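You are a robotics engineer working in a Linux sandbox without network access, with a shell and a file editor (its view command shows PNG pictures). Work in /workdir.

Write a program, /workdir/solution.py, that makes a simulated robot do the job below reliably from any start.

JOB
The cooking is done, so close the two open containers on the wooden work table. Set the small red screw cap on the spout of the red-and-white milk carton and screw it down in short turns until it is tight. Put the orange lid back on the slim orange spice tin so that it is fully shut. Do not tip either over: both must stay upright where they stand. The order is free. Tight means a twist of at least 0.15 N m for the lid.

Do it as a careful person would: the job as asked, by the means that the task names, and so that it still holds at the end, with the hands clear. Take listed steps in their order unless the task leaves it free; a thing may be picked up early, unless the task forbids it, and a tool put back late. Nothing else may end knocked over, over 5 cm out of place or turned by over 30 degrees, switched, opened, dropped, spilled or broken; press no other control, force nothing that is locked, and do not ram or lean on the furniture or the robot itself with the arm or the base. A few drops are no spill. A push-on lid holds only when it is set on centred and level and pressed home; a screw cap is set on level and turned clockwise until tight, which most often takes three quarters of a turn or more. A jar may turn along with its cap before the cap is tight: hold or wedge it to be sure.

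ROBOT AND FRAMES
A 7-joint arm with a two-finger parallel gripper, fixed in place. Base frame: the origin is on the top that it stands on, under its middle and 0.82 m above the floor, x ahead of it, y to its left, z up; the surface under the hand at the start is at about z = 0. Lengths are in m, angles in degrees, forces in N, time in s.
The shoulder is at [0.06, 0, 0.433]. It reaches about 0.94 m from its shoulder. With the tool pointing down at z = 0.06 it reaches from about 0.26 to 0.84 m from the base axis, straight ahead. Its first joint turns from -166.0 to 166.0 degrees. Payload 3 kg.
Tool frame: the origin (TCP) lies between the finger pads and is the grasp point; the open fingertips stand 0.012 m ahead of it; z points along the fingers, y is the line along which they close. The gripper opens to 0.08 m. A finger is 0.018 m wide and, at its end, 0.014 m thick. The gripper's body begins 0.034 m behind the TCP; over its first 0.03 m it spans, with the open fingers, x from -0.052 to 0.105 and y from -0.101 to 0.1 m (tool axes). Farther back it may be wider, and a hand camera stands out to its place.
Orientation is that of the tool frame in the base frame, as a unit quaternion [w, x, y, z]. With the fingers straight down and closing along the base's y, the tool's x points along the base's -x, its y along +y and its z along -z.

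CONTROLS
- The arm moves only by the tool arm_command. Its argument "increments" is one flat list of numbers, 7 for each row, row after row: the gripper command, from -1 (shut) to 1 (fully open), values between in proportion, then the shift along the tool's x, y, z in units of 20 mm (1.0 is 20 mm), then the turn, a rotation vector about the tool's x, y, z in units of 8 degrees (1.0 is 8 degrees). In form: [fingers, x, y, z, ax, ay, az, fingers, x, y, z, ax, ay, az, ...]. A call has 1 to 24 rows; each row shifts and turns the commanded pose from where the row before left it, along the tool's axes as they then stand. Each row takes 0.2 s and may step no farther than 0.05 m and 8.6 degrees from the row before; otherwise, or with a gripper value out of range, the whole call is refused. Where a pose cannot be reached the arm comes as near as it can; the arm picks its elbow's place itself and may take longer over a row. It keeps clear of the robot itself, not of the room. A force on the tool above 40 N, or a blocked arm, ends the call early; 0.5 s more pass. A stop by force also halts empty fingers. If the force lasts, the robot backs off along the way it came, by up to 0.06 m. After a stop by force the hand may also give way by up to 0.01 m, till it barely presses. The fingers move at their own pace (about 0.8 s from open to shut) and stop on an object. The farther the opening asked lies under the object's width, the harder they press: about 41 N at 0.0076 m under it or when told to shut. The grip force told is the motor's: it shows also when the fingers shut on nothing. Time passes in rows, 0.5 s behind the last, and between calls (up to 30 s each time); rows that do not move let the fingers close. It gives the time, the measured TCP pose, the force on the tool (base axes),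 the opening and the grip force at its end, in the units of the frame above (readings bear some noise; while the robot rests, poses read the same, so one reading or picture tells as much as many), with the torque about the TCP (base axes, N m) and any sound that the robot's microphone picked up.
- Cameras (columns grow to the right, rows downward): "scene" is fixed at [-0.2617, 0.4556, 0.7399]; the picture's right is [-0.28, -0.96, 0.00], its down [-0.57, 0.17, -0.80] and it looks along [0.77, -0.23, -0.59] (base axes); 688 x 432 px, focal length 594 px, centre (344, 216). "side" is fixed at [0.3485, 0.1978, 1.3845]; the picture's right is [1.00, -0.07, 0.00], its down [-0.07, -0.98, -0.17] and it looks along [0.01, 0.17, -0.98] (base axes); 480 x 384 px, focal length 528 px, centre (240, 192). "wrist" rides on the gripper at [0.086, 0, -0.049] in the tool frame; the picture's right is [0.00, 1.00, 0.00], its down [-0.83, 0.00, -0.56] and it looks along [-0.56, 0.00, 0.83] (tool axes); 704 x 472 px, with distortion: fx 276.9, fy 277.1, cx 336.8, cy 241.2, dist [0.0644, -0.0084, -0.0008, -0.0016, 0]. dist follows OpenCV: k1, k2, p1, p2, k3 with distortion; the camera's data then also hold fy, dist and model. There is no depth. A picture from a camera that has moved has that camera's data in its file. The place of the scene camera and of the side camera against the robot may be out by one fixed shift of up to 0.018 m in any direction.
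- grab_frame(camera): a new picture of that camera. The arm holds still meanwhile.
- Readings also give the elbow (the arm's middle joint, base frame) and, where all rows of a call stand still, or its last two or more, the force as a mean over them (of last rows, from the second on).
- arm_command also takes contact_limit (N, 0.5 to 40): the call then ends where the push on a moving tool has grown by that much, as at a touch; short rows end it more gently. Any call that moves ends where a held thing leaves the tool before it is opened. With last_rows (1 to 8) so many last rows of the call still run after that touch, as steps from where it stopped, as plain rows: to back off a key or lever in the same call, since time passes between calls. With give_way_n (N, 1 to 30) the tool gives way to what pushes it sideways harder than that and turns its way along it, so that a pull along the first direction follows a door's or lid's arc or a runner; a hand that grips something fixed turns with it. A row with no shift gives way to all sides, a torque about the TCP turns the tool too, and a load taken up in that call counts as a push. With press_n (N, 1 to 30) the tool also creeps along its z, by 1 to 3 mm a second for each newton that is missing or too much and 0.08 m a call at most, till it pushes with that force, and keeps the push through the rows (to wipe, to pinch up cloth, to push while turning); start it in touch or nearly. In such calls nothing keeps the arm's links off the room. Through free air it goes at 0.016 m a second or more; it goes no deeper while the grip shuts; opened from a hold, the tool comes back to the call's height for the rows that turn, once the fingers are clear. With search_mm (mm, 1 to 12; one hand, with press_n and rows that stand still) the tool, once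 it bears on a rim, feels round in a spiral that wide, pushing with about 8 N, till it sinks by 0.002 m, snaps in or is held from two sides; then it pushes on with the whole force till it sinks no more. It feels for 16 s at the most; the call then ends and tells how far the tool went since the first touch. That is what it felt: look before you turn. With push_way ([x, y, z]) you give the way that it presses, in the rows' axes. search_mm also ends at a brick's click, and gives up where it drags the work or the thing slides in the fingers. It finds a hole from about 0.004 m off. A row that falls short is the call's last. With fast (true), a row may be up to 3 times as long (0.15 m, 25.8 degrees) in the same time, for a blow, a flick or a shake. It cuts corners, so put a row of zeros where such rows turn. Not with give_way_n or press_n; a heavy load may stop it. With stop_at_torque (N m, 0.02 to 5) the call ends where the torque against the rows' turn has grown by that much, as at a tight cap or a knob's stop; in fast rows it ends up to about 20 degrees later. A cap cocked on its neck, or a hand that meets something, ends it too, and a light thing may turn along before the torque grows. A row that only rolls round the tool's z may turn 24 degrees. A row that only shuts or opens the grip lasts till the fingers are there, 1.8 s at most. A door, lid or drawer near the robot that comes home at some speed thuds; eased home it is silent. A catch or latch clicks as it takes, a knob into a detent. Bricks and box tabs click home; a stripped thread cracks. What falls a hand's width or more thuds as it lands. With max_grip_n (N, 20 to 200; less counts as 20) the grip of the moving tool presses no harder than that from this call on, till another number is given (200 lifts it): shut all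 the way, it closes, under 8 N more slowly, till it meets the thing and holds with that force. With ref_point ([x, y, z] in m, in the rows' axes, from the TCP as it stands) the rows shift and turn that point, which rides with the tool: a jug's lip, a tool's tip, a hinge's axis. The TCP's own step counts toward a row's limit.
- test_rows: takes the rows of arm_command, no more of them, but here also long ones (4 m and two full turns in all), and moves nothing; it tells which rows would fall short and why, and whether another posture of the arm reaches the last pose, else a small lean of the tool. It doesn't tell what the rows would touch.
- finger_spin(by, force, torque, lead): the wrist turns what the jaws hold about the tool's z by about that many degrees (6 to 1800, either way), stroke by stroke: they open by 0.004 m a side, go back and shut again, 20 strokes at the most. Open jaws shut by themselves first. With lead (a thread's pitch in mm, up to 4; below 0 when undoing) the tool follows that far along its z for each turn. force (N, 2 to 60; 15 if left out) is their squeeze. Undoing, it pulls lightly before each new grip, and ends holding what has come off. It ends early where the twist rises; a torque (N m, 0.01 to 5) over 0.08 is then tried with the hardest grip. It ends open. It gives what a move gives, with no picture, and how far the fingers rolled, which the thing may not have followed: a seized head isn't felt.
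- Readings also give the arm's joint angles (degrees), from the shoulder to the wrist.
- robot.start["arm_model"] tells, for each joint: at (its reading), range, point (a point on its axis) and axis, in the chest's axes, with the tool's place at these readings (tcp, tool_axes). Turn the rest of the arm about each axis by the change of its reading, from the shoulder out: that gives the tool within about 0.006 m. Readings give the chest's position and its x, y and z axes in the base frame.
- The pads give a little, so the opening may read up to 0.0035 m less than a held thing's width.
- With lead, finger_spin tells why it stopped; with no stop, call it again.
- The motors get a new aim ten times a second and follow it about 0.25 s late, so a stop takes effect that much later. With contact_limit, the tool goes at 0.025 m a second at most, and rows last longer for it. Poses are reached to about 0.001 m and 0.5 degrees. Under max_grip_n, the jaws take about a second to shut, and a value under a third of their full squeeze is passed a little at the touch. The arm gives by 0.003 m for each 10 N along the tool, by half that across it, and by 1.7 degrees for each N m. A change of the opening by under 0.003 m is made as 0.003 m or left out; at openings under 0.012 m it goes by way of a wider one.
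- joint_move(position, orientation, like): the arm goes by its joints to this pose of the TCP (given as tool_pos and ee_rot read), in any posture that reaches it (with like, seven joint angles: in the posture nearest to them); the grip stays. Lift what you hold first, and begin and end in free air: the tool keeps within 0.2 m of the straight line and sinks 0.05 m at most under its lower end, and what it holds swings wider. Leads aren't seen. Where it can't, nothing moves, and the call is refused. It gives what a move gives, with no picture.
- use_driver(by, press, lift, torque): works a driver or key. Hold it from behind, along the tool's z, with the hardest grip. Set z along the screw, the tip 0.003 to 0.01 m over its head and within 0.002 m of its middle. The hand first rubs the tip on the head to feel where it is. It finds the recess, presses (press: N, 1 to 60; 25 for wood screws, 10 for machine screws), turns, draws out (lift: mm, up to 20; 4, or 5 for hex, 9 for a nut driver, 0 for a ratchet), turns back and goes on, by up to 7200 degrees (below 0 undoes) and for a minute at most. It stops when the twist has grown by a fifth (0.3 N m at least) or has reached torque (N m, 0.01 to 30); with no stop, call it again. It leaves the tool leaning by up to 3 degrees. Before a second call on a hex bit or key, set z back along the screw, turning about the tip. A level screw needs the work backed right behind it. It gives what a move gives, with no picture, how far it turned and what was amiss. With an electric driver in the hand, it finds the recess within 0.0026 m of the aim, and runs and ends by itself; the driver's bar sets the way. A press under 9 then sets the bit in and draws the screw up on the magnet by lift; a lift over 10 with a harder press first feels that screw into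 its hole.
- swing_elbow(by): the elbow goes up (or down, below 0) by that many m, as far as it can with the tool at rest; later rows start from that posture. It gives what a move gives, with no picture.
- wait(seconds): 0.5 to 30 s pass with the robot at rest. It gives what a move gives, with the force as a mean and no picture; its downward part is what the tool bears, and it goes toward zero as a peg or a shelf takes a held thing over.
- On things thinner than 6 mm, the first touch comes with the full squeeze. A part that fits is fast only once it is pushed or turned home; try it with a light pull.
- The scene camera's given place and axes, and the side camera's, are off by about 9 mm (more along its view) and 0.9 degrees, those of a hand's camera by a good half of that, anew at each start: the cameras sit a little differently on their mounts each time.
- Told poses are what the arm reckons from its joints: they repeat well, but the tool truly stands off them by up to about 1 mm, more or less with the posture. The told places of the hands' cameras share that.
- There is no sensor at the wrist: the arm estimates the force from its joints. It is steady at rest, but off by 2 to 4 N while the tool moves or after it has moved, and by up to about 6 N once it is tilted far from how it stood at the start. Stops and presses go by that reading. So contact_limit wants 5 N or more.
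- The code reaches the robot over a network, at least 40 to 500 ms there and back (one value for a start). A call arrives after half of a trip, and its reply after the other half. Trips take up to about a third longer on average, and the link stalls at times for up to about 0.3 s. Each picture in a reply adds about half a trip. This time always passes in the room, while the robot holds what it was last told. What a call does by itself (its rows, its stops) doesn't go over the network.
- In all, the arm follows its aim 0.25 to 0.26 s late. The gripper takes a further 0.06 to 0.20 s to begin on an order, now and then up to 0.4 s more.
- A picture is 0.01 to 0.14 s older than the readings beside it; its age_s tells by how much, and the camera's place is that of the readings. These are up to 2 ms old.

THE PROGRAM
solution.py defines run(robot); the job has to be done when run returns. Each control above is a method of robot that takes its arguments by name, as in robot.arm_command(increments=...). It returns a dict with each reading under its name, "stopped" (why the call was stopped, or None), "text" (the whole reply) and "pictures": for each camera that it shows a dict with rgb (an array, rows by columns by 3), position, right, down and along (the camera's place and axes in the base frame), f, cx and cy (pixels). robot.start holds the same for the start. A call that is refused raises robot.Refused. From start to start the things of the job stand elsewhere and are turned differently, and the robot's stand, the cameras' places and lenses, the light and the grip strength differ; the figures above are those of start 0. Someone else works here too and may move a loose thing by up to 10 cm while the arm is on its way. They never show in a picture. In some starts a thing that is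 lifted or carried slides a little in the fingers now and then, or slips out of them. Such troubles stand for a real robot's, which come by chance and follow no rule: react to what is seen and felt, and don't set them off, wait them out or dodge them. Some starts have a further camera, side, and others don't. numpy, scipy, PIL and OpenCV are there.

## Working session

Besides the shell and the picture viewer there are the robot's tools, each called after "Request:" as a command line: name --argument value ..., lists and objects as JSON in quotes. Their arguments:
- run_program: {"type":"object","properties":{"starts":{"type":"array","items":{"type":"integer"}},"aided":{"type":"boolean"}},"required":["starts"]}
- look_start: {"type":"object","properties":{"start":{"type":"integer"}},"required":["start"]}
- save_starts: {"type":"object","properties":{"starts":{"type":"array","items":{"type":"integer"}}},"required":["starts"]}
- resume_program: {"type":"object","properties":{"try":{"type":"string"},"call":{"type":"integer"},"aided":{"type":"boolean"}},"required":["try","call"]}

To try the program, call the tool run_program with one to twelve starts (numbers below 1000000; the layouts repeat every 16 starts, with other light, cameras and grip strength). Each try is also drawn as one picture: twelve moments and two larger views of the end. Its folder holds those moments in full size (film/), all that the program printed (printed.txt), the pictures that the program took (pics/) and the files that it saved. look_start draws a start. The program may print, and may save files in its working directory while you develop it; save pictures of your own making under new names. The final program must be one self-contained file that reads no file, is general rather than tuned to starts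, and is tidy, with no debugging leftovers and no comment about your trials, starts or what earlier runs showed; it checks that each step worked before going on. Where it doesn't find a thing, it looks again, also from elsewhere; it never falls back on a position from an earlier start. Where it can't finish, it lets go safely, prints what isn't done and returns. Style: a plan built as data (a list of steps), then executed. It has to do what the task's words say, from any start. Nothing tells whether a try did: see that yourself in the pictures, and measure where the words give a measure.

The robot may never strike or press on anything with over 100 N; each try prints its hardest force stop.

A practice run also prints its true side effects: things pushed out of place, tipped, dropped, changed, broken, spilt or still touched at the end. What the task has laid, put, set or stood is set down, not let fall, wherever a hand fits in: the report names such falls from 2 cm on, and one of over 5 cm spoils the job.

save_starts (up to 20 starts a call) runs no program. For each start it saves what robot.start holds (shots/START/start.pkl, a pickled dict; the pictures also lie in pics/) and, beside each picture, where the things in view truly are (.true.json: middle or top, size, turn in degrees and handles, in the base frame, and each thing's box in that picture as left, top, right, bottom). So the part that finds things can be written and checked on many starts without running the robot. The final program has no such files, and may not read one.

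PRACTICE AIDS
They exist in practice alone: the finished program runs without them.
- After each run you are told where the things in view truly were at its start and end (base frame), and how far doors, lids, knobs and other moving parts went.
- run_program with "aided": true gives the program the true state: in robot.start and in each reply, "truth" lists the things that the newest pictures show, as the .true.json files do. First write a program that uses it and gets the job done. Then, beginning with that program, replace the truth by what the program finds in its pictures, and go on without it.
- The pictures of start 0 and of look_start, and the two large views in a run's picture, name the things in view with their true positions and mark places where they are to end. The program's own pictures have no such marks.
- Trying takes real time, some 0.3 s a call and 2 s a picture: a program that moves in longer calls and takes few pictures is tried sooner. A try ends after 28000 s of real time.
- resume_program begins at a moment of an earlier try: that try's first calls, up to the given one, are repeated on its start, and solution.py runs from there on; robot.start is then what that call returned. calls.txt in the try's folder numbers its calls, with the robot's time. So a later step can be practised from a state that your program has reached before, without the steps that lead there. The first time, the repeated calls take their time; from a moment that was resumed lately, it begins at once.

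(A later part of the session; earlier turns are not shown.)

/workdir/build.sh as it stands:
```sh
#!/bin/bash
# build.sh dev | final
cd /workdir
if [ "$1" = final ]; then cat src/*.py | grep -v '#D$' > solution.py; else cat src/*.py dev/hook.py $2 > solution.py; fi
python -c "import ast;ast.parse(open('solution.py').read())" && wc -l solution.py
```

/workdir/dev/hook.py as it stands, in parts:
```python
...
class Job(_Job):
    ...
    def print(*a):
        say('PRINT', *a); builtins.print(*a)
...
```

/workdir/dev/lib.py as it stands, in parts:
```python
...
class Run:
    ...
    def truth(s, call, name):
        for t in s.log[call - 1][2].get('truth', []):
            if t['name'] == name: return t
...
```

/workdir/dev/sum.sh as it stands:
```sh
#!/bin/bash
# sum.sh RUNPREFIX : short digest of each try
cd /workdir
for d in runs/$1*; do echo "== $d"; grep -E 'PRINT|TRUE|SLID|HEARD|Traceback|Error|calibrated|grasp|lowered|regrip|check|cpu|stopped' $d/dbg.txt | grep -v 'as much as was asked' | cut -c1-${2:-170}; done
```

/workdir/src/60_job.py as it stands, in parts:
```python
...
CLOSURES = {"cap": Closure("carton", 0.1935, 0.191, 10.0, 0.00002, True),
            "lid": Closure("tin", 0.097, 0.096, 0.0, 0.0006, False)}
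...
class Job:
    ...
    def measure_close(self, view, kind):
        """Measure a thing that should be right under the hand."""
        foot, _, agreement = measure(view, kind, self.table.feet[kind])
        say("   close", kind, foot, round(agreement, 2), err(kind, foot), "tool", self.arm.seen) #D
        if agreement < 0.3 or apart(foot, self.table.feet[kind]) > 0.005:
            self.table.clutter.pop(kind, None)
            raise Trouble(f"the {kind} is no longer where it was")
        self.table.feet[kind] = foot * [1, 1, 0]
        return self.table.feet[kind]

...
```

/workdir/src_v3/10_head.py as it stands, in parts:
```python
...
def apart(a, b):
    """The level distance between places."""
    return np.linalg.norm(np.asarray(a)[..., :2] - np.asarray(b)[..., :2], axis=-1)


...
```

```bash
cd /workdir && dev/sum.sh 024 200; grep -n -B12 -A40 'left the tool' runs/024_start9/dbg.txt | cut -c1-200 | head -90
```

```text
== runs/024_start0
[13]    calibrated [-0.1427  0.226   4.2019] [-0.5315  0.1838  0.0805] [0.3218 0.1696 0.344  0.2252 0.3537] [0.3109 0.2194 0.0001] err [-0.1  0.4]
[25]   grasp [ 0.0028  0.0226  0.0173 30.    ] 224.96137156927637
[38]    TRUE SLIDE lid [  1.1   0.3  11.  -91.    0.   30. ] -> [   1.     0.    13.2 -107.     1.    30. ] z 0.258
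[56]    lowered [-0.0004 -0.0006  0.1945] [-2.9, -1.8, -0.5] part [0.311, 0.22, 0.199] tilt 0 cont [0.31, 0.22] yaw -156.0 tilt 0 rel 117.0 [42.4, -4.7, 4.5, 163.6, 129.2, 12.1, -145.8]
[57]    regrip 0.0 100.0 110.52581038735664 0.02
[191] STEP check the cap 188.2
[207]   grasp [0.     0.     0.0135 0.    ] 76.8052578465583
[236]    TRUE SLIDE cinnamon tin lid [ 0.7  0.3  5.8 58.5  0.   0.4] -> [ 0.6  0.3  5.8 40.5  0.   0.3] z 0.104
[237]    lowered [ 0.0002 -0.0001  0.0968] [0.4, -0.5, 2.6] part [0.444, 0.582, 0.104] tilt 0 cont [0.445, 0.582] yaw -165.0 tilt 0 rel -71.0 [55.9, 52.5, 0.7, 87.9, -0.7, 39.3, -25.7]
[245]    HEARD snap
[263] STEP check the lid 251.3
[267] PRINT Both containers are closed.
[267] cpu 13.254378302
== runs/024_start1
[13]    calibrated [-0.2119  5.2038  5.7551] [-0.3708  0.0182  0.0227] [0.2889 0.1389 0.2754 0.1866 0.2036] [0.2288 0.2858 0.    ] err [-0.2 -0.2]
[25]   grasp [ -0.0014   0.       0.0154 -14.    ] -45.26495621654784
[52]    lowered [ 0.0002 -0.0001  0.1926] [0.8, -0.6, 0.3] part [0.229, 0.285, 0.199] tilt 1 cont [0.229, 0.285] yaw 59.0 tilt 0 rel -158.0 [74.0, -2.1, -13.5, 159.4, -8.9, 36.0, -13.0]
[53]    regrip 0.0 100.0 126.28648205377107 0.02
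[189] STEP check the cap 178.5
[207]   grasp [0.     0.     0.0135 0.    ] 76.6407748652381
[226]    TRUE SLIDE cinnamon tin lid [ 0.6 -0.4  6.4 58.2  0.   0.1] -> [ 0.6 -0.6  6.2 36.2  0.   0.1] z 0.119
[235]    lowered [-0.0001  0.0005  0.0975] [-0.7, 0.7, 3.2] part [0.534, 0.547, 0.104] tilt 0 cont [0.534, 0.547] yaw -53.0 tilt 0 rel 165.0 [54.4, 57.2, -6.7, 79.0, 8.1, 44.1, -30.8]
[241]    HEARD snap
[263] STEP check the lid 242.6
[267] PRINT Both containers are closed.
[267] cpu 11.670174317999999
== runs/024_start11
[13]    calibrated [-0.1486 -0.2315  7.7517] [-0.1152 -0.3982 -0.253 ] [0.2951 0.1545 0.1788 0.3258 0.3168] [0.3846 0.4833 0.0001] err [-0.4 -0.7]
[25]   grasp [0.     0.     0.0135 0.    ] 90.82579167661773
[52]    lowered [0.0002 0.0006 0.1932] [0.2, -1.6, -0.9] part [0.385, 0.484, 0.199] tilt 0 cont [0.385, 0.484] yaw -102.0 tilt 0 rel -133.0 [35.8, 27.1, 20.2, 119.6, -15.7, 35.8, -14.5]
[53]    regrip 0.0 100.0 126.53985907908836 0.02
[217] STEP check the cap 187.3
[233]   grasp [ 0.003   0.      0.0165 25.    ] 196.5729043700547
[262]    lowered [ 0.0002 -0.0001  0.0972] [1.5, -1.0, 2.0] part [0.467, 0.427, 0.104] tilt 0 cont [0.467, 0.427] yaw 126.0 tilt 0 rel -75.0 [33.9, 38.5, 10.9, 117.6, 48.3, 22.8, -115.1]
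[270]    HEARD snap
[282] STEP check the lid 246.1
[286] PRINT Both containers are closed.
[286] cpu 10.989931566000001
== runs/024_start12
[13]    calibrated [-1.7813  0.5589  4.658 ] [-0.7108  0.5626  0.274 ] [0.4068 0.1878 0.2797 0.1381 0.4709] [0.3726 0.4161 0.    ] err [0.6 0.1]
[25]   grasp [0.     0.     0.0135 0.    ] 90.53034124797051
[43] PRINT Could not set the cap on the spout: the carton is no longer where it was
[64]    lowered [-0.0002 -0.0013  0.1942] [-0.9, 0.0, 0.1] part [0.372, 0.416, 0.199] tilt 0 cont [0.372, 0.416] yaw 138.0 tilt 0 rel -10.0 [31.2, 18.7, 20.7, 133.1, -13.3, 30.0, -15.7]
[65]    regrip 0.0 100.0 123.1903596608602 0.02
[229] STEP check the cap 186.3
[245]   grasp [ 0.0017  0.      0.0154 14.    ] 221.35236527886155
[262]    TRUE SLIDE cinnamon tin lid [  0.9  -0.2   6.9 -86.2   0.   13.7] -> [  2.4   1.    7.4 -63.1   1.   14.6] z 0.262
[273]    lowered [0.0013 0.0008 0.0973] [-1.8, 0.8, 2.4] part [0.505, 0.651, 0.104] tilt 0 cont [0.504, 0.651] yaw -53.0 tilt 0 rel 72.0 [61.4, 64.9, -9.1, 68.0, 23.8, 36.2, -41.6]
[279]    HEARD snap
[303] STEP check the lid 250.2
[307] PRINT Both containers are closed.
[307] cpu 12.064405184
== runs/024_start3
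[13]    calibrated [0.8693 2.6053 9.8958] [-0.3502  0.2669  0.1739] [0.3599 0.2216 0.2966 0.2429 0.2227] [0.5828 0.3886 0.0001] err [-0.2 -0.4]
[25]   grasp [0.     0.     0.0135 0.    ] 93.57091596901905
[38]    TRUE SLIDE lid [-0.1 -0.2  6.6 41.5  0.   0.3] -> [-0.4 -0.   8.3 49.5  0.   0.3] z 0.26
[39]    SLID to [-0.0233 -0.     14.5859  0.2588]
[55]    lowered [-0.0001 -0.0003  0.1932] [-1.4, -0.6, 1.2] part [0.583, 0.389, 0.199] tilt 0 cont [0.583, 0.389] yaw 117.0 tilt 0 rel -4.0 [54.2, 36.2, -19.1, 103.6, 16.4, 42.8, -37.3]
[56]    regrip 0.0 100.0 108.70697219794636 0.02
[230] STEP check the cap 231.7
[246]   grasp [ 0.0017  0.      0.0154 14.    ] 11.864208989472132
[261]    TRUE SLIDE cinnamon tin lid [  0.8  -0.2   8.7 122.9   0.   14. ] -> [  0.9   0.5   8.5 132.3   0.   14.2] z 0.262
[272]    lowered [0.0003 0.0003 0.0969] [0.0, -1.0, 3.3] part [0.498, 0.348, 0.104] tilt 0 cont [0.498, 0.348] yaw -32.0 tilt 0 rel -161.0 [46.3, 35.4, -3.8, 130.0, 22.8, 0.6, -14.5]
[278]    HEARD snap
[292] STEP check the lid 296.9
[296] PRINT Both containers are closed.
[296] cpu 10.2123659
== runs/024_start9
[13]    calibrated [  3.2574   3.2666 -13.0549] [-0.54   -0.3422 -0.144 ] [0.1299 0.1352 0.1193 0.1476 0.1371] [ 0.4213  0.2839 -0.0002] err [ 0.3 -0.1]
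[25]   grasp [ -0.0024   0.       0.0167 -25.    ] 163.5384340305621
[40]    TRUE SLIDE lid [ -1.3   0.1  13.3 -28.9   0.  -25. ] -> [ -4.9  -0.3  19.  -27.4   0.  -25. ] z 0.253
[42]    HEARD thud
[42]    TRUE MOVE lid [0.423 0.285 0.253] -> [0.385 0.203 0.006] tilt 180
[42]    stopped: stopped in row 1: the held thing left the tool; the commanded pose is now the measured one [0.4232, 0.2884, 0.2702] [  0.4223   0.2878   0.254   63.9854 -24.9783] [0.6, 2.3, 0.6]
[43] PRINT Could not set the cap on the spout: the arm did not get there: stopped in row 1: the held thing left the tool; the commanded pose is now the measured one
[60] PRINT Could not pick up the cap: there is no room for the hand at the cap
[67] PRINT Could not pick up the cap: there is no room for the hand at the cap
[74] PRINT Could not pick up the cap: there is no room for the hand at the cap
[81] PRINT Could not pick up the cap: there is no room for the hand at the cap
[88] PRINT Could not pick up the cap: there is no room for the hand at the cap
[101]   grasp [0.001  0.     0.0146 8.    ] 217.00406646301857
[129]    lowered [0.0005 0.0001 0.097 ] [-0.5, 0.1, 5.1] part [0.53, 0.348, 0.104] tilt 0 cont [0.53, 0.348] yaw 157.0 tilt 0 rel -75.0 [22.2, 39.9, 12.9, 112.8, -4.1, 33.3, -127.7]
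[135]    HEARD snap
[151] STEP check the lid 203.8
[155] PRINT Not done: pick up the cap; set the cap on the spout; screw the cap tight; check the cap
[155] cpu 42.940311678
45-[35]    close cap [ 0.3397  0.2264 -0.    ] 0.71 err [0.7 0.4] tool [  0.3351   0.2283   0.016  163.6992 -24.9723]
46-[36]    grip 0.0259 39.5
47-[37]    hold [ -2.1777   0.      16.6009 -24.9783] true mid [ 0.4 -0.1 11.2] tilt 0 [36.7, 39.1, 3.1, 140.4, -121.7, 26.3, -3.3]
48-[39]    in hand 0.38 0.95 true mid [-0.1  0.4 11.1] tilt 0
49-[39] STEP set the cap on the spout 54.6
50-[39]   set on: room 0.02 yaw 63.98543475728025
51-[40]    TRUE SLIDE lid [ -1.3   0.1  13.3 -28.9   0.  -25. ] -> [ -4.9  -0.3  19.  -27.4   0.  -25. ] z 0.253
52-[41]    recognise carton 0.49 [ 0.4207  0.2834 -0.    ] 1.0 err [-0.3 -0.6]
53-[41]    recognise tin 0.95 [0.5281 0.3481 0.    ] 0.7 err [-1.9  0.1]
54-[41]    recognise lid 0.95 [ 0.4147  0.4448 -0.    ] 0.89 err [-2.3 -0.2]
55-[42]    HEARD thud
56-[42]    TRUE MOVE lid [0.423 0.285 0.253] -> [0.385 0.203 0.006] tilt 180
57:[42]    stopped: stopped in row 1: the held thing left the tool; the commanded pose is now the measured one [0.4232, 0.2884, 0.2702] [  0.4223   0.2878   0.254   63.9854 -24.9783] [0.6, 2.3, 0.6]
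58:[43] PRINT Could not set the cap on the spout: the arm did not get there: stopped in row 1: the held thing left the tool; the commanded pose is now the measured one
59-[47]       flange [ 0.4209  0.2834 -0.    ] 1.0 err [-0.1 -0.6]
60-[47]       underside 0.1964 0.48 0.0 part [0.385, 0.203, 0.006] tilt 180 cont [0.421, 0.284] yaw 86.0 tilt 0 rel -27.0
61-[49]       flange [ 0.421   0.2835 -0.    ] 1.0 err [ 0.  -0.5]
62-[49]       underside 0.1974 0.42 0.0 part [0.385, 0.203, 0.006] tilt 180 cont [0.421, 0.284] yaw 86.0 tilt 0 rel -27.0
63-[51]       flange [ 0.4209  0.2835 -0.    ] 1.0 err [-0.1 -0.5]
64-[51]       underside 0.1978 0.45 0.08 part [0.385, 0.203, 0.006] tilt 180 cont [0.421, 0.284] yaw 86.0 tilt 0 rel -27.0
65-[52] STEP pick up the cap 69.2
66-[52]   look for cap from [  0.3967   0.2703   0.42    34.2735 -10.    ]
67-[54]    recognise carton 0.72 [0.4202 0.284  0.    ] 0.92 err [-0.8  0. ]
68-[54]    recognise tin 0.87 [0.5283 0.3496 0.    ] 0.9 err [-1.7  1.6]
69-[54]    recognise cap 0.97 [0.3857 0.2029 0.    ] 0.75 err [ 0.7 -0.1]
70-[54]    recognise lid 0.94 [ 0.414   0.4462 -0.    ] 0.97 err [-3.   1.2]
71-[60]    recognise carton 0.69 [0.4202 0.2733 0.    ] 0.23 err [ -0.8 -10.7]
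72-[60]    recognise cap 0.97 [0.3849 0.2041 0.    ] 0.82 err [-0.1  1.1]
73-[60]    recognise lid 1.0 [ 0.4143  0.4452 -0.    ] 0.84 err [-2.7  0.2]
74-[60]    lean 8.0 -0.023 room 0.0004 yaw 88
75-[60] PRINT Could not pick up the cap: there is no room for the hand at the cap
76-[61] STEP pick up the cap 76.3
77-[67]    recognise carton 0.71 [0.42   0.2746 0.    ] 0.22 err [-1.  -9.4]
78-[67]    recognise tin 0.42 [0.7959 0.2949 0.    ] 0.18 err [265.9 -53.1]
79-[67]    recognise cap 0.95 [0.3853 0.2041 0.    ] 0.8 err [0.3 1.1]
80-[67]    recognise lid 1.0 [ 0.4142  0.4453 -0.    ] 0.83 err [-2.8  0.3]
81-[67] PRINT Could not pick up the cap: there is no room for the hand at the cap
82-[68] STEP pick up the cap 86.9
83-[74]    recognise carton 0.69 [ 0.4199  0.2751 -0.    ] 0.21 err [-1.1 -8.9]
84-[74]    recognise tin 0.41 [0.7993 0.297  0.    ] 0.0 err [269.3 -51. ]
85-[74]    recognise cap 0.94 [0.3853 0.2043 0.    ] 0.74 err [0.3 1.3]
86-[74]    recognise lid 0.99 [ 0.4147  0.4454 -0.    ] 0.85 err [-2.3  0.4]
87-[74] PRINT Could not pick up the cap: there is no room for the hand at the cap
88-[75] STEP pick up the cap 98.3
89-[81]    recognise carton 0.69 [0.4201 0.2747 0.    ] 0.2 err [-0.9 -9.3]
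90-[81]    recognise cap 0.96 [0.385  0.2043 0.    ] 0.75 err [-0.   1.3]
91-[81]    recognise lid 0.99 [ 0.4142  0.4453 -0.    ] 0.83 err [-2.8  0.3]
92-[81] PRINT Could not pick up the cap: there is no room for the hand at the cap
93-[82] STEP pick up the cap 110.1
94-[88]    recognise carton 0.69 [0.4199 0.2747 0.    ] 0.17 err [-1.1 -9.3]
95-[88]    recognise cap 0.93 [0.3848 0.2041 0.    ] 0.76 err [-0.2  1.1]
96-[88]    recognise lid 0.99 [ 0.4142  0.445  -0.    ] 0.83 err [-2.8  0. ]
97-[88]    lean 8.0 -0.023 room 0.0005 yaw 88
98-[88] PRINT Could not pick up the cap: there is no room for the hand at the cap
```

View /workdir/runs/024_start9/film.png

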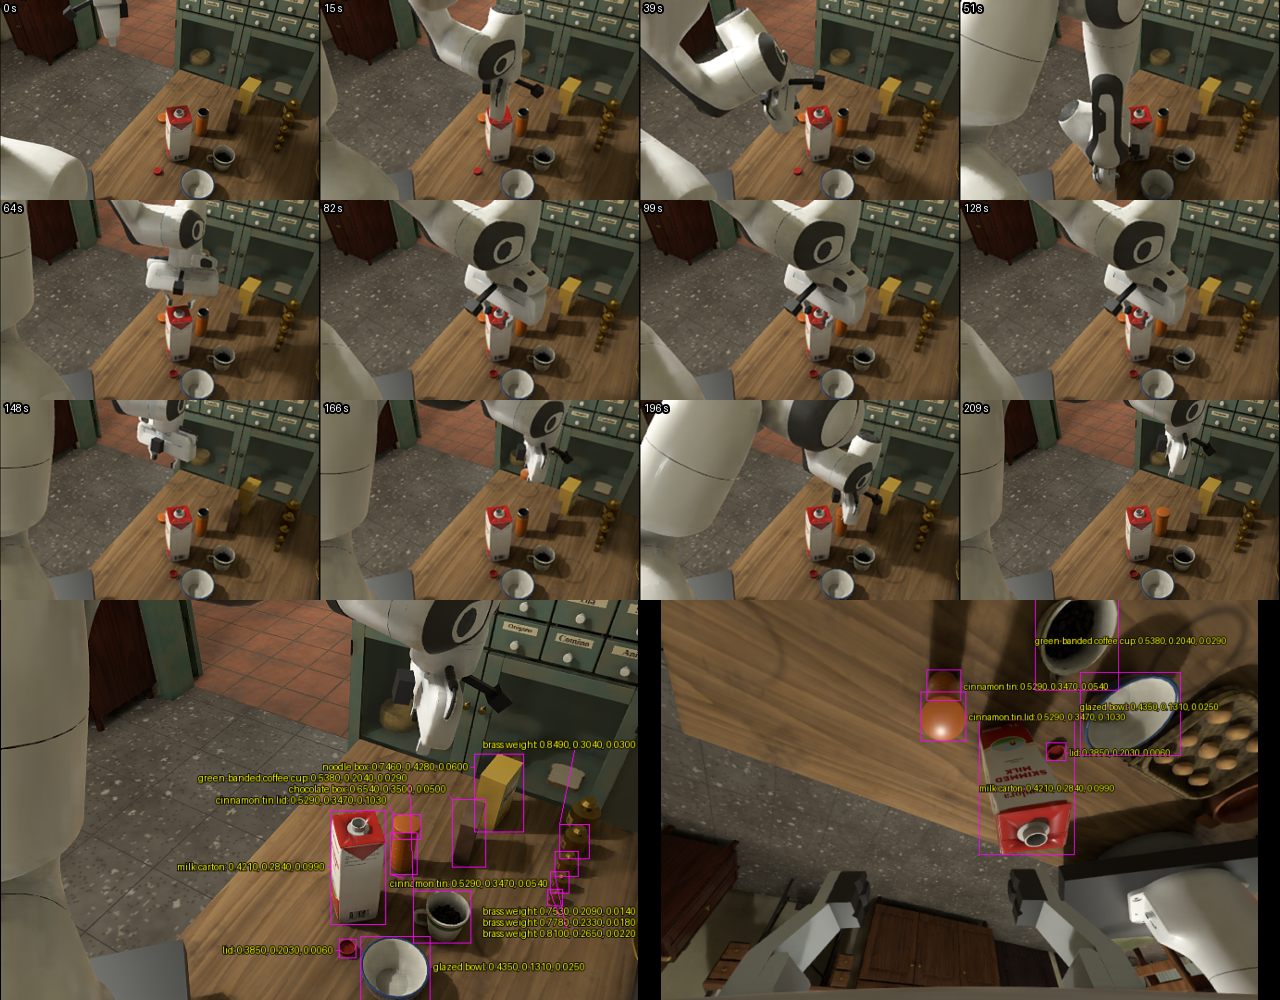

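```bash
cd /workdir && python dev/lib.py 024_start9 3 2 230,190,450,400 37 39 41; python - <<'E'
import sys; sys.path.insert(0,'/workdir/dev')
from lib import *
r=Run('024_start9')
for c in range(35,44):
    n,k,rep=r.log[c-1]; t=r.truth(c,'lid')
    print(c,n,len(k.get('increments',[]))//7,rep.get('t'),rep.get('tool_pos'),rep.get('gripper_width'),rep.get('gripper_force'),t and (t['centre'],t['yaw'],t['tilt']))
E
grep -n -B8 -A12 'no longer' runs/024_start12/dbg.txt | cut -c1-200
```

```text
35 grab_frame 0 None None None None ([0.339, 0.226, 0.006], 135.0, 0)
36 arm_command 1 50.7 [0.3354, 0.228, 0.0183] 0.0259 39.5 ([0.34, 0.227, 0.006], 135.0, 0)
37 grab_frame 0 None None None None ([0.34, 0.227, 0.006], 135.0, 0)
38 arm_command 13 54.6 [0.3358, 0.2273, 0.2726] 0.0259 39.7 ([0.34, 0.226, 0.26], 135.0, 0)
39 grab_frame 0 None None None None ([0.34, 0.226, 0.26], 135.0, 0)
40 arm_command 13 58.5 [0.4243, 0.2884, 0.2723] 0.025 39.8 ([0.423, 0.285, 0.253], 37.0, 0)
41 grab_frame 0 None None None None ([0.404, 0.232, 0.163], 25.0, 68)
42 arm_command 2 59.8 [0.4232, 0.2884, 0.2702] 0.0 30.1 ([0.385, 0.203, 0.006], 59.0, 180)
43 grab_frame 0 None None None None ([0.385, 0.203, 0.006], 59.0, 180)
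39-[39]   set on: room 0.02 yaw 77.69330049521152
40-[41]    recognise carton 0.96 [0.3726 0.416  0.    ] 0.8 err [0.6 0. ]
41-[41]    recognise tin 0.85 [0.5053 0.6399 0.    ] 0.0 err [  1.3 -11.1]
42-[41]    recognise tin 0.42 [0.4856 0.6033 0.    ] 0.0 err [-18.4 -47.7]
43-[41]    recognise tin 0.4 [0.2246 0.8622 0.    ] 0.0 err [-279.4  211.2]
44-[41]    recognise lid 0.71 [ 0.4886  0.5139 -0.    ] 0.42 err [ 0.6 -2.1]
45-[43]    in hand 0.51 0.98 true mid [ 0.8 -0.2  8.6] tilt 0
46-[43]    close carton [0.3724 0.4168 0.    ] 0.89 err [0.4 0.8] tool [ 0.375   0.4149  0.2526 77.8532 -0.1131]
47:[43] PRINT Could not set the cap on the spout: the carton is no longer where it was
48-[45] STEP set the cap on the spout 40.4
49-[51]    recognise carton 0.84 [0.373  0.4155 0.    ] 0.92 err [ 1.  -0.5]
50-[51]    (weak tin 0.16 err [ 1.6 -9.5] )
51-[51]    recognise lid 0.93 [ 0.4898  0.5124 -0.    ] 0.83 err [ 1.8 -3.6]
52-[51]   set on: room 0.02 yaw 78.08395402959846
53-[53]    recognise carton 0.95 [0.3725 0.4165 0.    ] 0.82 err [0.5 0.5]
54-[53]    recognise tin 0.89 [0.5039 0.6403 0.    ] 0.0 err [ -0.1 -10.7]
55-[53]    (weak lid 0.62 err [ 4.9 -6.7] )
56-[55]    in hand 0.52 0.98 true mid [0.1 1.  8.9] tilt 0
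57-[55]    close carton [0.3726 0.4166 0.    ] 0.89 err [0.6 0.6] tool [ 0.373   0.4159  0.2519 78.136   0.0217]
58-[62]    stopped: stopped in row 7: the force on the tool changed by as much as was asked; the commanded pose now lies on the row's line, as far along as the tool got [0.3728, 0.4162, 0.2082] [ 0.37
59-[64]    lowered [-0.0002 -0.0013  0.1942] [-0.9, 0.0, 0.1] part [0.372, 0.416, 0.199] tilt 0 cont [0.372, 0.416] yaw 138.0 tilt 0 rel -10.0 [31.2, 18.7, 20.7, 133.1, -13.3, 30.0, -15.7]
```

View /workdir/v/a.png

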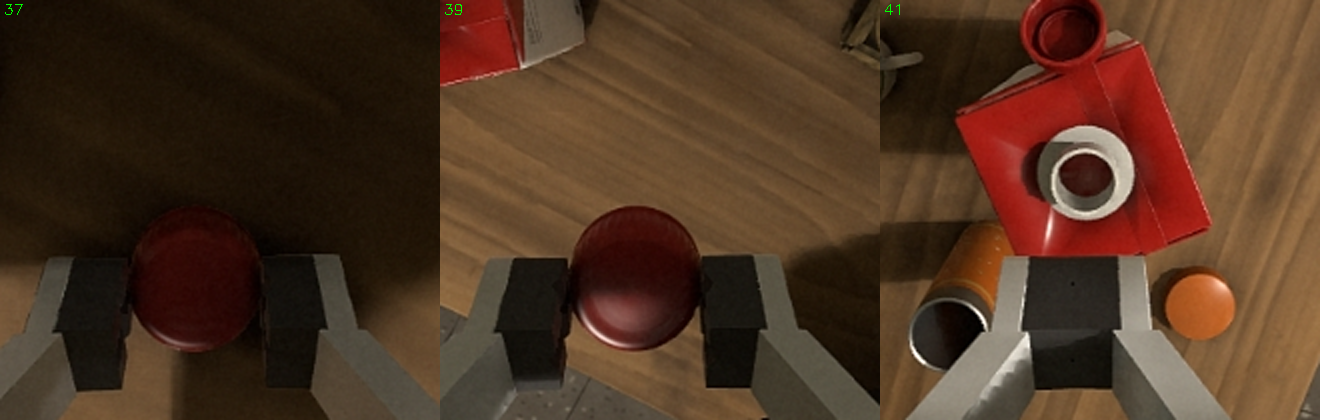

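```bash
cd /workdir && python - <<'E'
s=open('src/60_job.py').read()
s=s.replace("if agreement < 0.3 or apart(foot, self.table.feet[kind]) > 0.005:","if agreement < 0.3 or apart(foot, self.table.feet[kind]) > (0.005 if kind in CLOSURES else 0.015):")
open('src/60_job.py','w').write(s)
E
./build.sh dev
```

```text
1298 solution.py
```

Request:
run_program --starts '[18,20,22,24,26,29,23,25,31,16,21,30]' --aided true

```text
start 18: the program ran to its end; ended at 328 s after 336 calls; force stops 0; side effects: none; picture: runs/025_start18/film.png
truly, at the start (base frame, m): milk carton middle [0.506, 0.337, 0.099], turned -120.0 degrees; cinnamon tin middle [0.619, 0.479, 0.054], turned 134.0 degrees; glazed bowl middle [0.47, 0.166, 0.025], turned -42.0 degrees; green-banded coffee cup middle [0.574, 0.239, 0.029], turned 165.0 degrees; lid middle [0.375, 0.262, 0.006], turned 135.0 degrees
truly, at the end (base frame, m): milk carton middle [0.504, 0.335, 0.099], turned -120.0 degrees; cinnamon tin middle [0.618, 0.477, 0.054], turned 134.0 degrees; cinnamon tin lid middle [0.618, 0.477, 0.103], turned 83.0 degrees; lid middle [0.504, 0.335, 0.196], turned -66.0 degrees; chocolate box middle [0.689, 0.385, 0.05], turned -127.0 degrees; noodle box middle [0.781, 0.463, 0.06], turned -141.0 degrees; green-banded coffee cup middle [0.574, 0.239, 0.029], turned 165.0 degrees; brass weight middle [0.845, 0.301, 0.022], turned -135.0 degrees; brass weight middle [0.813, 0.269, 0.018], turned -135.0 degrees; brass weight middle [0.884, 0.339, 0.03], turned -135.0 degrees; brass weight middle [0.788, 0.244, 0.014], turned -135.0 degrees; brass weight middle [0.93, 0.385, 0.038], turned -135.0 degrees; glazed bowl middle [0.47, 0.166, 0.025], turned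 -42.0 degrees
truly, parts that move: left table drawer slides from 0 (shut) to 328 (open) mm: 0 at the start, 0 to 0 on the way, 0 at the end; coffee mill wheel turns from 0 (shut) to 360 (open) degrees: 0 at the start, 0 to 0 on the way, 0 at the end
Could not pick up the lid: the arm did not get there: stopped in row 8: the held thing left the tool; the commanded pose is now the measured one
Could not pick up the lid: the lid is no longer where it was
Both containers are closed.

start 20: the program ran to its end; ended at 323 s after 271 calls; force stops 0; side effects: none; picture: runs/025_start20/film.png
truly, at the start (base frame, m): milk carton middle [0.188, 0.256, 0.099], turned -81.0 degrees; cinnamon tin middle [0.298, 0.387, 0.054], turned 115.0 degrees; glazed bowl middle [0.435, 0.131, 0.025], turned -42.0 degrees; green-banded coffee cup middle [0.538, 0.204, 0.029], turned 165.0 degrees; lid middle [0.339, 0.226, 0.006], turned 135.0 degrees; chocolate box middle [0.654, 0.35, 0.05], turned -127.0 degrees; cinnamon tin lid middle [0.417, 0.445, 0.007], turned 135.0 degrees; unshelled almond middle [0.33, 0.047, 0.015], turned -131.0 degrees; unshelled almond middle [0.354, 0.025, 0.015], turned -137.0 degrees; unshelled almond middle [0.382, -0.002, 0.015], turned -135.0 degrees; coffee mill wheel middle [0.598, -0.117, 0.183], turned to 0.0 degrees (shut 0.0, open 360.0)
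truly, at the end (base frame, m): milk carton middle [0.19, 0.255, 0.099], turned -82.0 degrees; cinnamon tin middle [0.297, 0.388, 0.054], turned 116.0 degrees; cinnamon tin lid middle [0.297, 0.388, 0.103], turned 91.0 degrees; lid middle [0.19, 0.255, 0.196], turned 162.0 degrees; glazed bowl middle [0.435, 0.131, 0.025], turned -42.0 degrees; green-banded coffee cup middle [0.538, 0.204, 0.029], turned 165.0 degrees; chocolate box middle [0.654, 0.35, 0.05], turned -127.0 degrees; unshelled almond middle [0.33, 0.047, 0.015], turned -131.0 degrees
truly, parts that move: coffee mill wheel turns from 0 (shut) to 360 (open) degrees: 0 at the start, 0 to 0 on the way, 0 at the end; left table drawer slides from 0 (shut) to 328 (open) mm: 0 at the start, 0 to 0 on the way, 0 at the end
Could not calibrate the hand's camera: the looks at the spout do not agree
Could not pick up the lid: the arm did not get there: stopped in row 13: the held thing left the tool; the commanded pose is now the measured one
Both containers are closed.

start 22: the program ran to its end; ended at 551 s after 518 calls; force stops 0; side effects: none; picture: runs/025_start22/film.png
truly, at the start (base frame, m): milk carton middle [0.316, -0.052, 0.099], turned -6.0 degrees; cinnamon tin middle [0.787, 0.086, 0.054], turned 102.0 degrees; glazed bowl middle [0.4, -0.215, 0.025], turned -87.0 degrees; lid middle [0.4, -0.08, 0.006], turned 90.0 degrees; unshelled almond middle [0.267, -0.201, 0.015], turned -176.0 degrees; green-banded coffee cup middle [0.525, -0.236, 0.029], turned 120.0 degrees
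truly, at the end (base frame, m): milk carton middle [0.316, -0.052, 0.099], turned -6.0 degrees; cinnamon tin middle [0.786, 0.086, 0.054], turned 103.0 degrees; cinnamon tin lid middle [0.786, 0.086, 0.103], turned 81.0 degrees; noodle box middle [0.83, -0.225, 0.06], turned 174.0 degrees; chocolate box middle [0.71, -0.215, 0.05], turned -172.0 degrees
truly, parts that move: left table drawer slides from 0 (shut) to 328 (open) mm: 0 at the start, 0 to 0 on the way, 0 at the end; coffee mill wheel turns from 0 (shut) to 360 (open) degrees: 0 at the start, 0 to 0 on the way, 0 at the end; right balance pan slides from -12 (shut) to 12 (open) mm: -0 at the start, -0 to -0 on the way, -0 at the end
Could not set the cap on the spout: the arm did not get there: stopped in row 11: the held thing left the tool; the commanded pose is now the measured one
Could not set the cap on the spout: the cap does not go onto the carton
Could not set the cap on the spout: the cap does not go onto the carton
Could not set the cap on the spout: the cap does not go onto the carton
Could not screw the cap tight: the cap does not sit on the carton
Could not pick up the cap: the cap is nowhere to be seen
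Not done: pick up the cap; set the cap on the spout; screw the cap tight; check the cap

start 24: the program ran to its end; ended at 260 s after 305 calls; force stops 0; side effects: none; picture: runs/025_start24/film.png
truly, at the start (base frame, m): milk carton middle [0.211, 0.299, 0.099], turned -161.0 degrees; cinnamon tin middle [0.535, 0.544, 0.054], turned 160.0 degrees; glazed bowl middle [0.47, 0.166, 0.025], turned -42.0 degrees; coffee mill wheel middle [0.633, -0.082, 0.183], turned to 0.0 degrees (shut 0.0, open 360.0); unshelled almond middle [0.389, 0.06, 0.015], turned -137.0 degrees; unshelled almond middle [0.366, 0.082, 0.015], turned -131.0 degrees; unshelled almond middle [0.418, 0.034, 0.015], turned -135.0 degrees; unshelled almond middle [0.358, 0.024, 0.015], turned -145.0 degrees; unshelled almond middle [0.331, 0.048, 0.015], turned -131.0 degrees; unshelled almond middle [0.38, -0.001, 0.015], turned -131.0 degrees; almond basket middle [0.357, 0.025, 0.015], turned -135.0 degrees; lid middle [0.375, 0.262, 0.006], turned 135.0 degrees; unshelled almond middle [0.299, 0.017, 0.015], turned -126.0 degrees; green-banded coffee cup middle [0.574, 0.239, 0.029], turned 165.0 degrees; unshelled almond middle [0.325, -0.009, 0.015], turned -143.0 degrees; unshelled almond middle [0.348, -0.036, 0.015], turned -143.0 degrees
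truly, at the end (base frame, m): milk carton middle [0.213, 0.298, 0.099], turned -161.0 degrees; cinnamon tin middle [0.534, 0.544, 0.054], turned 160.0 degrees; cinnamon tin lid middle [0.534, 0.544, 0.103], turned 134.0 degrees; chocolate box middle [0.689, 0.385, 0.05], turned -127.0 degrees; noodle box middle [0.781, 0.463, 0.06], turned -141.0 degrees; green-banded coffee cup middle [0.574, 0.239, 0.029], turned 165.0 degrees; lid middle [0.213, 0.298, 0.196], turned -173.0 degrees
truly, parts that move: coffee mill wheel turns from 0 (shut) to 360 (open) degrees: 0 at the start, 0 to 0 on the way, 0 at the end; left table drawer slides from 0 (shut) to 328 (open) mm: 0 at the start, 0 to 0 on the way, 0 at the end
Could not pick up the lid: the lid is no longer where it was
Could not pick up the lid: the lid is no longer where it was
Could not pick up the lid: the lid is no longer where it was
Could not pick up the lid: the lid is no longer where it was
Both containers are closed.

start 26: the program ran to its end; ended at 238 s after 263 calls; force stops 0; side effects: none; picture: runs/025_start26/film.png
truly, at the start (base frame, m): milk carton middle [0.334, 0.202, 0.099], turned 4.0 degrees; cinnamon tin middle [0.615, 0.515, 0.054], turned -111.0 degrees; coffee mill wheel middle [0.669, -0.047, 0.183], turned to 0.0 degrees (shut 0.0, open 360.0); almond cracker lever middle [0.563, -0.309, 0.231], turned to -0.0 degrees (shut 0.0, open 80.0); unshelled almond middle [0.384, -0.001, 0.015], turned -143.0 degrees; unshelled almond middle [0.416, 0.034, 0.015], turned -131.0 degrees; unshelled almond middle [0.36, 0.026, 0.015], turned -143.0 degrees; unshelled almond middle [0.393, 0.059, 0.015], turned -145.0 degrees; unshelled almond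 middle [0.453, 0.069, 0.015], turned -135.0 degrees; almond basket middle [0.392, 0.06, 0.015], turned -135.0 degrees; unshelled almond middle [0.425, 0.095, 0.015], turned -137.0 degrees; unshelled almond middle [0.335, 0.052, 0.015], turned -126.0 degrees; unshelled almond middle [0.367, 0.083, 0.015], turned -131.0 degrees; unshelled almond middle [0.401, 0.117, 0.015], turned -131.0 degrees; small clay dish middle [0.262, -0.035, 0.015], turned 135.0 degrees; citrus press lever middle [0.45, -0.436, 0.346], turned to -0.0 degrees (shut 0.0, open 80.0)
truly, at the end (base frame, m): milk carton middle [0.335, 0.203, 0.099], turned 5.0 degrees; cinnamon tin middle [0.615, 0.515, 0.054], turned -112.0 degrees; cinnamon tin lid middle [0.615, 0.515, 0.103], turned -178.0 degrees; chocolate box middle [0.725, 0.421, 0.05], turned -127.0 degrees; noodle box middle [0.817, 0.499, 0.06], turned -141.0 degrees; green-banded coffee cup middle [0.609, 0.275, 0.029], turned 165.0 degrees; brass weight middle [0.849, 0.304, 0.018], turned -135.0 degrees; brass weight middle [0.88, 0.336, 0.022], turned -135.0 degrees; brass weight middle [0.824, 0.279, 0.014], turned -135.0 degrees; lid middle [0.335, 0.203, 0.196], turned -164.0 degrees; glazed bowl middle [0.506, 0.202, 0.025], turned -42.0 degrees; brass weight middle [0.919, 0.375, 0.03], turned -135.0 degrees
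truly, parts that move: coffee mill wheel turns from 0 (shut) to 360 (open) degrees: 0 at the start, 0 to 0 on the way, 0 at the end; almond cracker lever turns from 0 (shut) to 80 (open) degrees: -0 at the start, -0 to -0 on the way, -0 at the end; citrus press lever turns from 0 (shut) to 80 (open) degrees: -0 at the start, -0 to -0 on the way, -0 at the end
Both containers are closed.

start 29: the program ran to its end; ended at 248 s after 265 calls; force stops 0; side effects: none; picture: runs/025_start29/film.png
truly, at the start (base frame, m): milk carton middle [0.314, 0.373, 0.099], turned -85.0 degrees; cinnamon tin middle [0.458, 0.432, 0.054], turned 161.0 degrees; coffee mill wheel middle [0.669, -0.047, 0.183], turned to 0.0 degrees (shut 0.0, open 360.0); unshelled almond middle [0.453, 0.069, 0.015], turned -135.0 degrees; unshelled almond middle [0.416, 0.034, 0.015], turned -131.0 degrees; unshelled almond middle [0.425, 0.095, 0.015], turned -137.0 degrees; unshelled almond middle [0.393, 0.059, 0.015], turned -145.0 degrees; unshelled almond middle [0.384, -0.001, 0.015], turned -143.0 degrees; almond basket middle [0.392, 0.06, 0.015], turned -135.0 degrees; unshelled almond middle [0.401, 0.117, 0.015], turned -131.0 degrees; unshelled almond middle [0.36, 0.026, 0.015], turned -143.0 degrees; unshelled almond middle [0.367, 0.083, 0.015], turned -131.0 degrees; unshelled almond middle [0.335, 0.052, 0.015], turned -126.0 degrees; glazed bowl middle [0.506, 0.202, 0.025], turned -42.0 degrees; almond cracker lever middle [0.563, -0.309, 0.231], turned to -0.0 degrees (shut 0.0, open 80.0); small clay dish middle [0.262, -0.035, 0.015], turned 135.0 degrees
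truly, at the end (base frame, m): milk carton middle [0.312, 0.374, 0.099], turned -85.0 degrees; cinnamon tin middle [0.457, 0.432, 0.054], turned 160.0 degrees; lid middle [0.312, 0.374, 0.196], turned -147.0 degrees; cinnamon tin lid middle [0.457, 0.432, 0.103], turned -15.0 degrees; green-banded coffee cup middle [0.609, 0.275, 0.029], turned 165.0 degrees; glazed bowl middle [0.506, 0.202, 0.025], turned -42.0 degrees; chocolate box middle [0.725, 0.421, 0.05], turned -127.0 degrees; unshelled almond middle [0.401, 0.117, 0.015], turned -131.0 degrees; left table drawer middle [0.499, 0.398, -0.13], slid to 0.0 (shut 0.0, open 0.328); unshelled almond middle [0.425, 0.095, 0.015], turned -137.0 degrees; noodle box middle [0.817, 0.499, 0.06], turned -141.0 degrees
truly, parts that move: coffee mill wheel turns from 0 (shut) to 360 (open) degrees: 0 at the start, 0 to 0 on the way, 0 at the end; almond cracker lever turns from 0 (shut) to 80 (open) degrees: -0 at the start, -0 to -0 on the way, -0 at the end; left table drawer slides from 0 (shut) to 328 (open) mm: 0 at the start, 0 to 0 on the way, 0 at the end
Both containers are closed.

start 23: the program ran to its end; ended at 241 s after 273 calls; force stops 0; side effects: none; picture: runs/025_start23/film.png
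truly, at the start (base frame, m): milk carton middle [0.311, 0.223, 0.099], turned 122.0 degrees; cinnamon tin middle [0.635, 0.47, 0.054], turned -17.0 degrees; coffee mill wheel middle [0.669, -0.047, 0.183], turned to 0.0 degrees (shut 0.0, open 360.0); almond cracker lever middle [0.563, -0.309, 0.231], turned to -0.0 degrees (shut 0.0, open 80.0); unshelled almond middle [0.453, 0.069, 0.015], turned -135.0 degrees; unshelled almond middle [0.416, 0.034, 0.015], turned -131.0 degrees; unshelled almond middle [0.384, -0.001, 0.015], turned -143.0 degrees; unshelled almond middle [0.425, 0.095, 0.015], turned -137.0 degrees; unshelled almond middle [0.393, 0.059, 0.015], turned -145.0 degrees; almond basket middle [0.392, 0.06, 0.015], turned -135.0 degrees; unshelled almond middle [0.36, 0.026, 0.015], turned -143.0 degrees; unshelled almond middle [0.401, 0.117, 0.015], turned -131.0 degrees; unshelled almond middle [0.367, 0.083, 0.015], turned -131.0 degrees; glazed bowl middle [0.506, 0.202, 0.025], turned -42.0 degrees; unshelled almond middle [0.335, 0.052, 0.015], turned -126.0 degrees; citrus press lever middle [0.45, -0.436, 0.346], turned to -0.0 degrees (shut 0.0, open 80.0)
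truly, at the end (base frame, m): milk carton middle [0.31, 0.225, 0.099], turned 122.0 degrees; cinnamon tin middle [0.634, 0.47, 0.054], turned -17.0 degrees; cinnamon tin lid middle [0.634, 0.47, 0.103], turned 125.0 degrees; chocolate box middle [0.725, 0.421, 0.05], turned -127.0 degrees; noodle box middle [0.817, 0.499, 0.06], turned -141.0 degrees; green-banded coffee cup middle [0.609, 0.275, 0.029], turned 165.0 degrees; brass weight middle [0.849, 0.304, 0.018], turned -135.0 degrees; brass weight middle [0.824, 0.279, 0.014], turned -135.0 degrees; brass weight middle [0.88, 0.336, 0.022], turned -135.0 degrees; glazed bowl middle [0.506, 0.202, 0.025], turned -42.0 degrees; brass weight middle [0.919, 0.375, 0.03], turned -135.0 degrees; lid middle [0.31, 0.225, 0.196], turned -146.0 degrees; brass weight middle [0.965, 0.421, 0.038], turned -135.0 degrees
truly, parts that move: coffee mill wheel turns from 0 (shut) to 360 (open) degrees: 0 at the start, 0 to 0 on the way, 0 at the end; almond cracker lever turns from 0 (shut) to 80 (open) degrees: -0 at the start, -0 to -0 on the way, -0 at the end; citrus press lever turns from 0 (shut) to 80 (open) degrees: -0 at the start, -0 to -0 on the way, -0 at the end; left table drawer slides from 0 (shut) to 328 (open) mm: 0 at the start, 0 to 0 on the way, 0 at the end
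Both containers are closed.

start 25: the program ran to its end; ended at 357 s after 297 calls; force stops 0; side effects: none; picture: runs/025_start25/film.png
truly, at the start (base frame, m): milk carton middle [0.421, 0.284, 0.099], turned 86.0 degrees; cinnamon tin middle [0.53, 0.348, 0.054], turned 157.0 degrees; lid middle [0.339, 0.226, 0.006], turned 135.0 degrees; cinnamon tin lid middle [0.417, 0.445, 0.007], turned 135.0 degrees
truly, at the end (base frame, m): milk carton middle [0.419, 0.282, 0.099], turned 82.0 degrees; cinnamon tin middle [0.53, 0.348, 0.054], turned 157.0 degrees; lid middle [0.419, 0.282, 0.196], turned 110.0 degrees; cinnamon tin lid middle [0.53, 0.348, 0.103], turned 126.0 degrees; chocolate box middle [0.654, 0.35, 0.05], turned -127.0 degrees; green-banded coffee cup middle [0.538, 0.204, 0.029], turned 165.0 degrees; noodle box middle [0.746, 0.428, 0.06], turned -141.0 degrees; glazed bowl middle [0.435, 0.131, 0.025], turned -42.0 degrees; brass weight middle [0.753, 0.209, 0.014], turned -135.0 degrees; brass weight middle [0.778, 0.233, 0.018], turned -135.0 degrees; brass weight middle [0.81, 0.265, 0.022], turned -135.0 degrees; brass weight middle [0.849, 0.304, 0.03], turned -135.0 degrees
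Could not pick up the lid: the lid is no longer where it was
Both containers are closed.

start 31: the program ran to its end; ended at 327 s after 281 calls; force stops 0; side effects: none; picture: runs/025_start31/film.png
truly, at the start (base frame, m): milk carton middle [0.317, 0.233, 0.099], turned -46.0 degrees; cinnamon tin middle [0.587, 0.511, 0.054], turned -31.0 degrees; lid middle [0.375, 0.262, 0.006], turned 135.0 degrees
truly, at the end (base frame, m): milk carton middle [0.315, 0.232, 0.099], turned -46.0 degrees; cinnamon tin middle [0.586, 0.51, 0.054], turned -30.0 degrees; cinnamon tin lid middle [0.586, 0.51, 0.103], turned 135.0 degrees; chocolate box middle [0.689, 0.385, 0.05], turned -127.0 degrees; noodle box middle [0.781, 0.463, 0.06], turned -141.0 degrees; green-banded coffee cup middle [0.574, 0.239, 0.029], turned 165.0 degrees; lid middle [0.315, 0.232, 0.196], turned 65.0 degrees; brass weight middle [0.845, 0.301, 0.022], turned -135.0 degrees; brass weight middle [0.813, 0.269, 0.018], turned -135.0 degrees; brass weight middle [0.884, 0.339, 0.03], turned -135.0 degrees; brass weight middle [0.788, 0.244, 0.014], turned -135.0 degrees
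truly, parts that move: left table drawer slides from 0 (shut) to 328 (open) mm: 0 at the start, 0 to 0 on the way, 0 at the end
Both containers are closed.

start 16: the program ran to its end; ended at 321 s after 273 calls; force stops 0; side effects: none; picture: runs/025_start16/film.png
truly, at the start (base frame, m): milk carton middle [0.311, 0.219, 0.099], turned -156.0 degrees; cinnamon tin middle [0.445, 0.582, 0.054], turned -165.0 degrees; green-banded coffee cup middle [0.574, 0.239, 0.029], turned 165.0 degrees; glazed bowl middle [0.47, 0.166, 0.025], turned -42.0 degrees; coffee mill wheel middle [0.633, -0.082, 0.183], turned to 0.0 degrees (shut 0.0, open 360.0); lid middle [0.375, 0.262, 0.006], turned 135.0 degrees; chocolate box middle [0.689, 0.385, 0.05], turned -127.0 degrees; unshelled almond middle [0.389, 0.06, 0.015], turned -137.0 degrees; unshelled almond middle [0.418, 0.034, 0.015], turned -135.0 degrees; unshelled almond middle [0.358, 0.024, 0.015], turned -145.0 degrees; unshelled almond middle [0.331, 0.048, 0.015], turned -131.0 degrees; unshelled almond middle [0.38, -0.001, 0.015], turned -131.0 degrees; almond basket middle [0.357, 0.025, 0.015], turned -135.0 degrees
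truly, at the end (base frame, m): milk carton middle [0.311, 0.219, 0.099], turned -157.0 degrees; cinnamon tin middle [0.445, 0.581, 0.054], turned -166.0 degrees; cinnamon tin lid middle [0.445, 0.581, 0.103], turned 9.0 degrees; lid middle [0.311, 0.219, 0.196], turned 64.0 degrees; chocolate box middle [0.689, 0.385, 0.05], turned -127.0 degrees; noodle box middle [0.781, 0.463, 0.06], turned -141.0 degrees
truly, parts that move: coffee mill wheel turns from 0 (shut) to 360 (open) degrees: 0 at the start, 0 to 0 on the way, 0 at the end; left table drawer slides from 0 (shut) to 328 (open) mm: 0 at the start, 0 to 0 on the way, 0 at the end
Both containers are closed.

start 21: the program ran to its end; ended at 261 s after 280 calls; force stops 0; side effects: none; picture: runs/025_start21/film.png
truly, at the start (base frame, m): milk carton middle [0.197, 0.322, 0.099], turned -152.0 degrees; cinnamon tin middle [0.602, 0.488, 0.054], turned -18.0 degrees; lid middle [0.375, 0.262, 0.006], turned 135.0 degrees; glazed bowl middle [0.47, 0.166, 0.025], turned -42.0 degrees; unshelled almond middle [0.366, 0.082, 0.015], turned -131.0 degrees
truly, at the end (base frame, m): milk carton middle [0.196, 0.319, 0.099], turned -152.0 degrees; cinnamon tin middle [0.602, 0.488, 0.054], turned -18.0 degrees; cinnamon tin lid middle [0.602, 0.488, 0.103], turned 133.0 degrees; chocolate box middle [0.689, 0.385, 0.05], turned -127.0 degrees; noodle box middle [0.781, 0.463, 0.06], turned -141.0 degrees; green-banded coffee cup middle [0.574, 0.239, 0.029], turned 165.0 degrees; brass weight middle [0.845, 0.301, 0.022], turned -135.0 degrees; brass weight middle [0.813, 0.269, 0.018], turned -135.0 degrees; brass weight middle [0.788, 0.244, 0.014], turned -135.0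 degrees; brass weight middle [0.884, 0.339, 0.03], turned -135.0 degrees; brass weight middle [0.93, 0.385, 0.038], turned -135.0 degrees; glazed bowl middle [0.47, 0.166, 0.025], turned -42.0 degrees; lid middle [0.196, 0.319, 0.196], turned -46.0 degrees
truly, parts that move: left table drawer slides from 0 (shut) to 328 (open) mm: 0 at the start, 0 to 0 on the way, 0 at the end
Both containers are closed.

start 30: the program ran to its end; ended at 296 s after 310 calls; force stops 0; side effects: none; picture: runs/025_start30/film.png
truly, at the start (base frame, m): milk carton middle [0.561, 0.489, 0.099], turned 49.0 degrees; cinnamon tin middle [0.531, 0.595, 0.054], turned 88.0 degrees; lid middle [0.375, 0.262, 0.006], turned 135.0 degrees; cinnamon tin lid middle [0.453, 0.481, 0.007], turned 135.0 degrees
truly, at the end (base frame, m): milk carton middle [0.559, 0.496, 0.099], turned 47.0 degrees; cinnamon tin middle [0.531, 0.595, 0.054], turned 88.0 degrees; lid middle [0.559, 0.496, 0.196], turned -153.0 degrees; cinnamon tin lid middle [0.531, 0.595, 0.103], turned 31.0 degrees; chocolate box middle [0.689, 0.385, 0.05], turned -127.0 degrees; noodle box middle [0.781, 0.463, 0.06], turned -141.0 degrees
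Both containers are closed.
```

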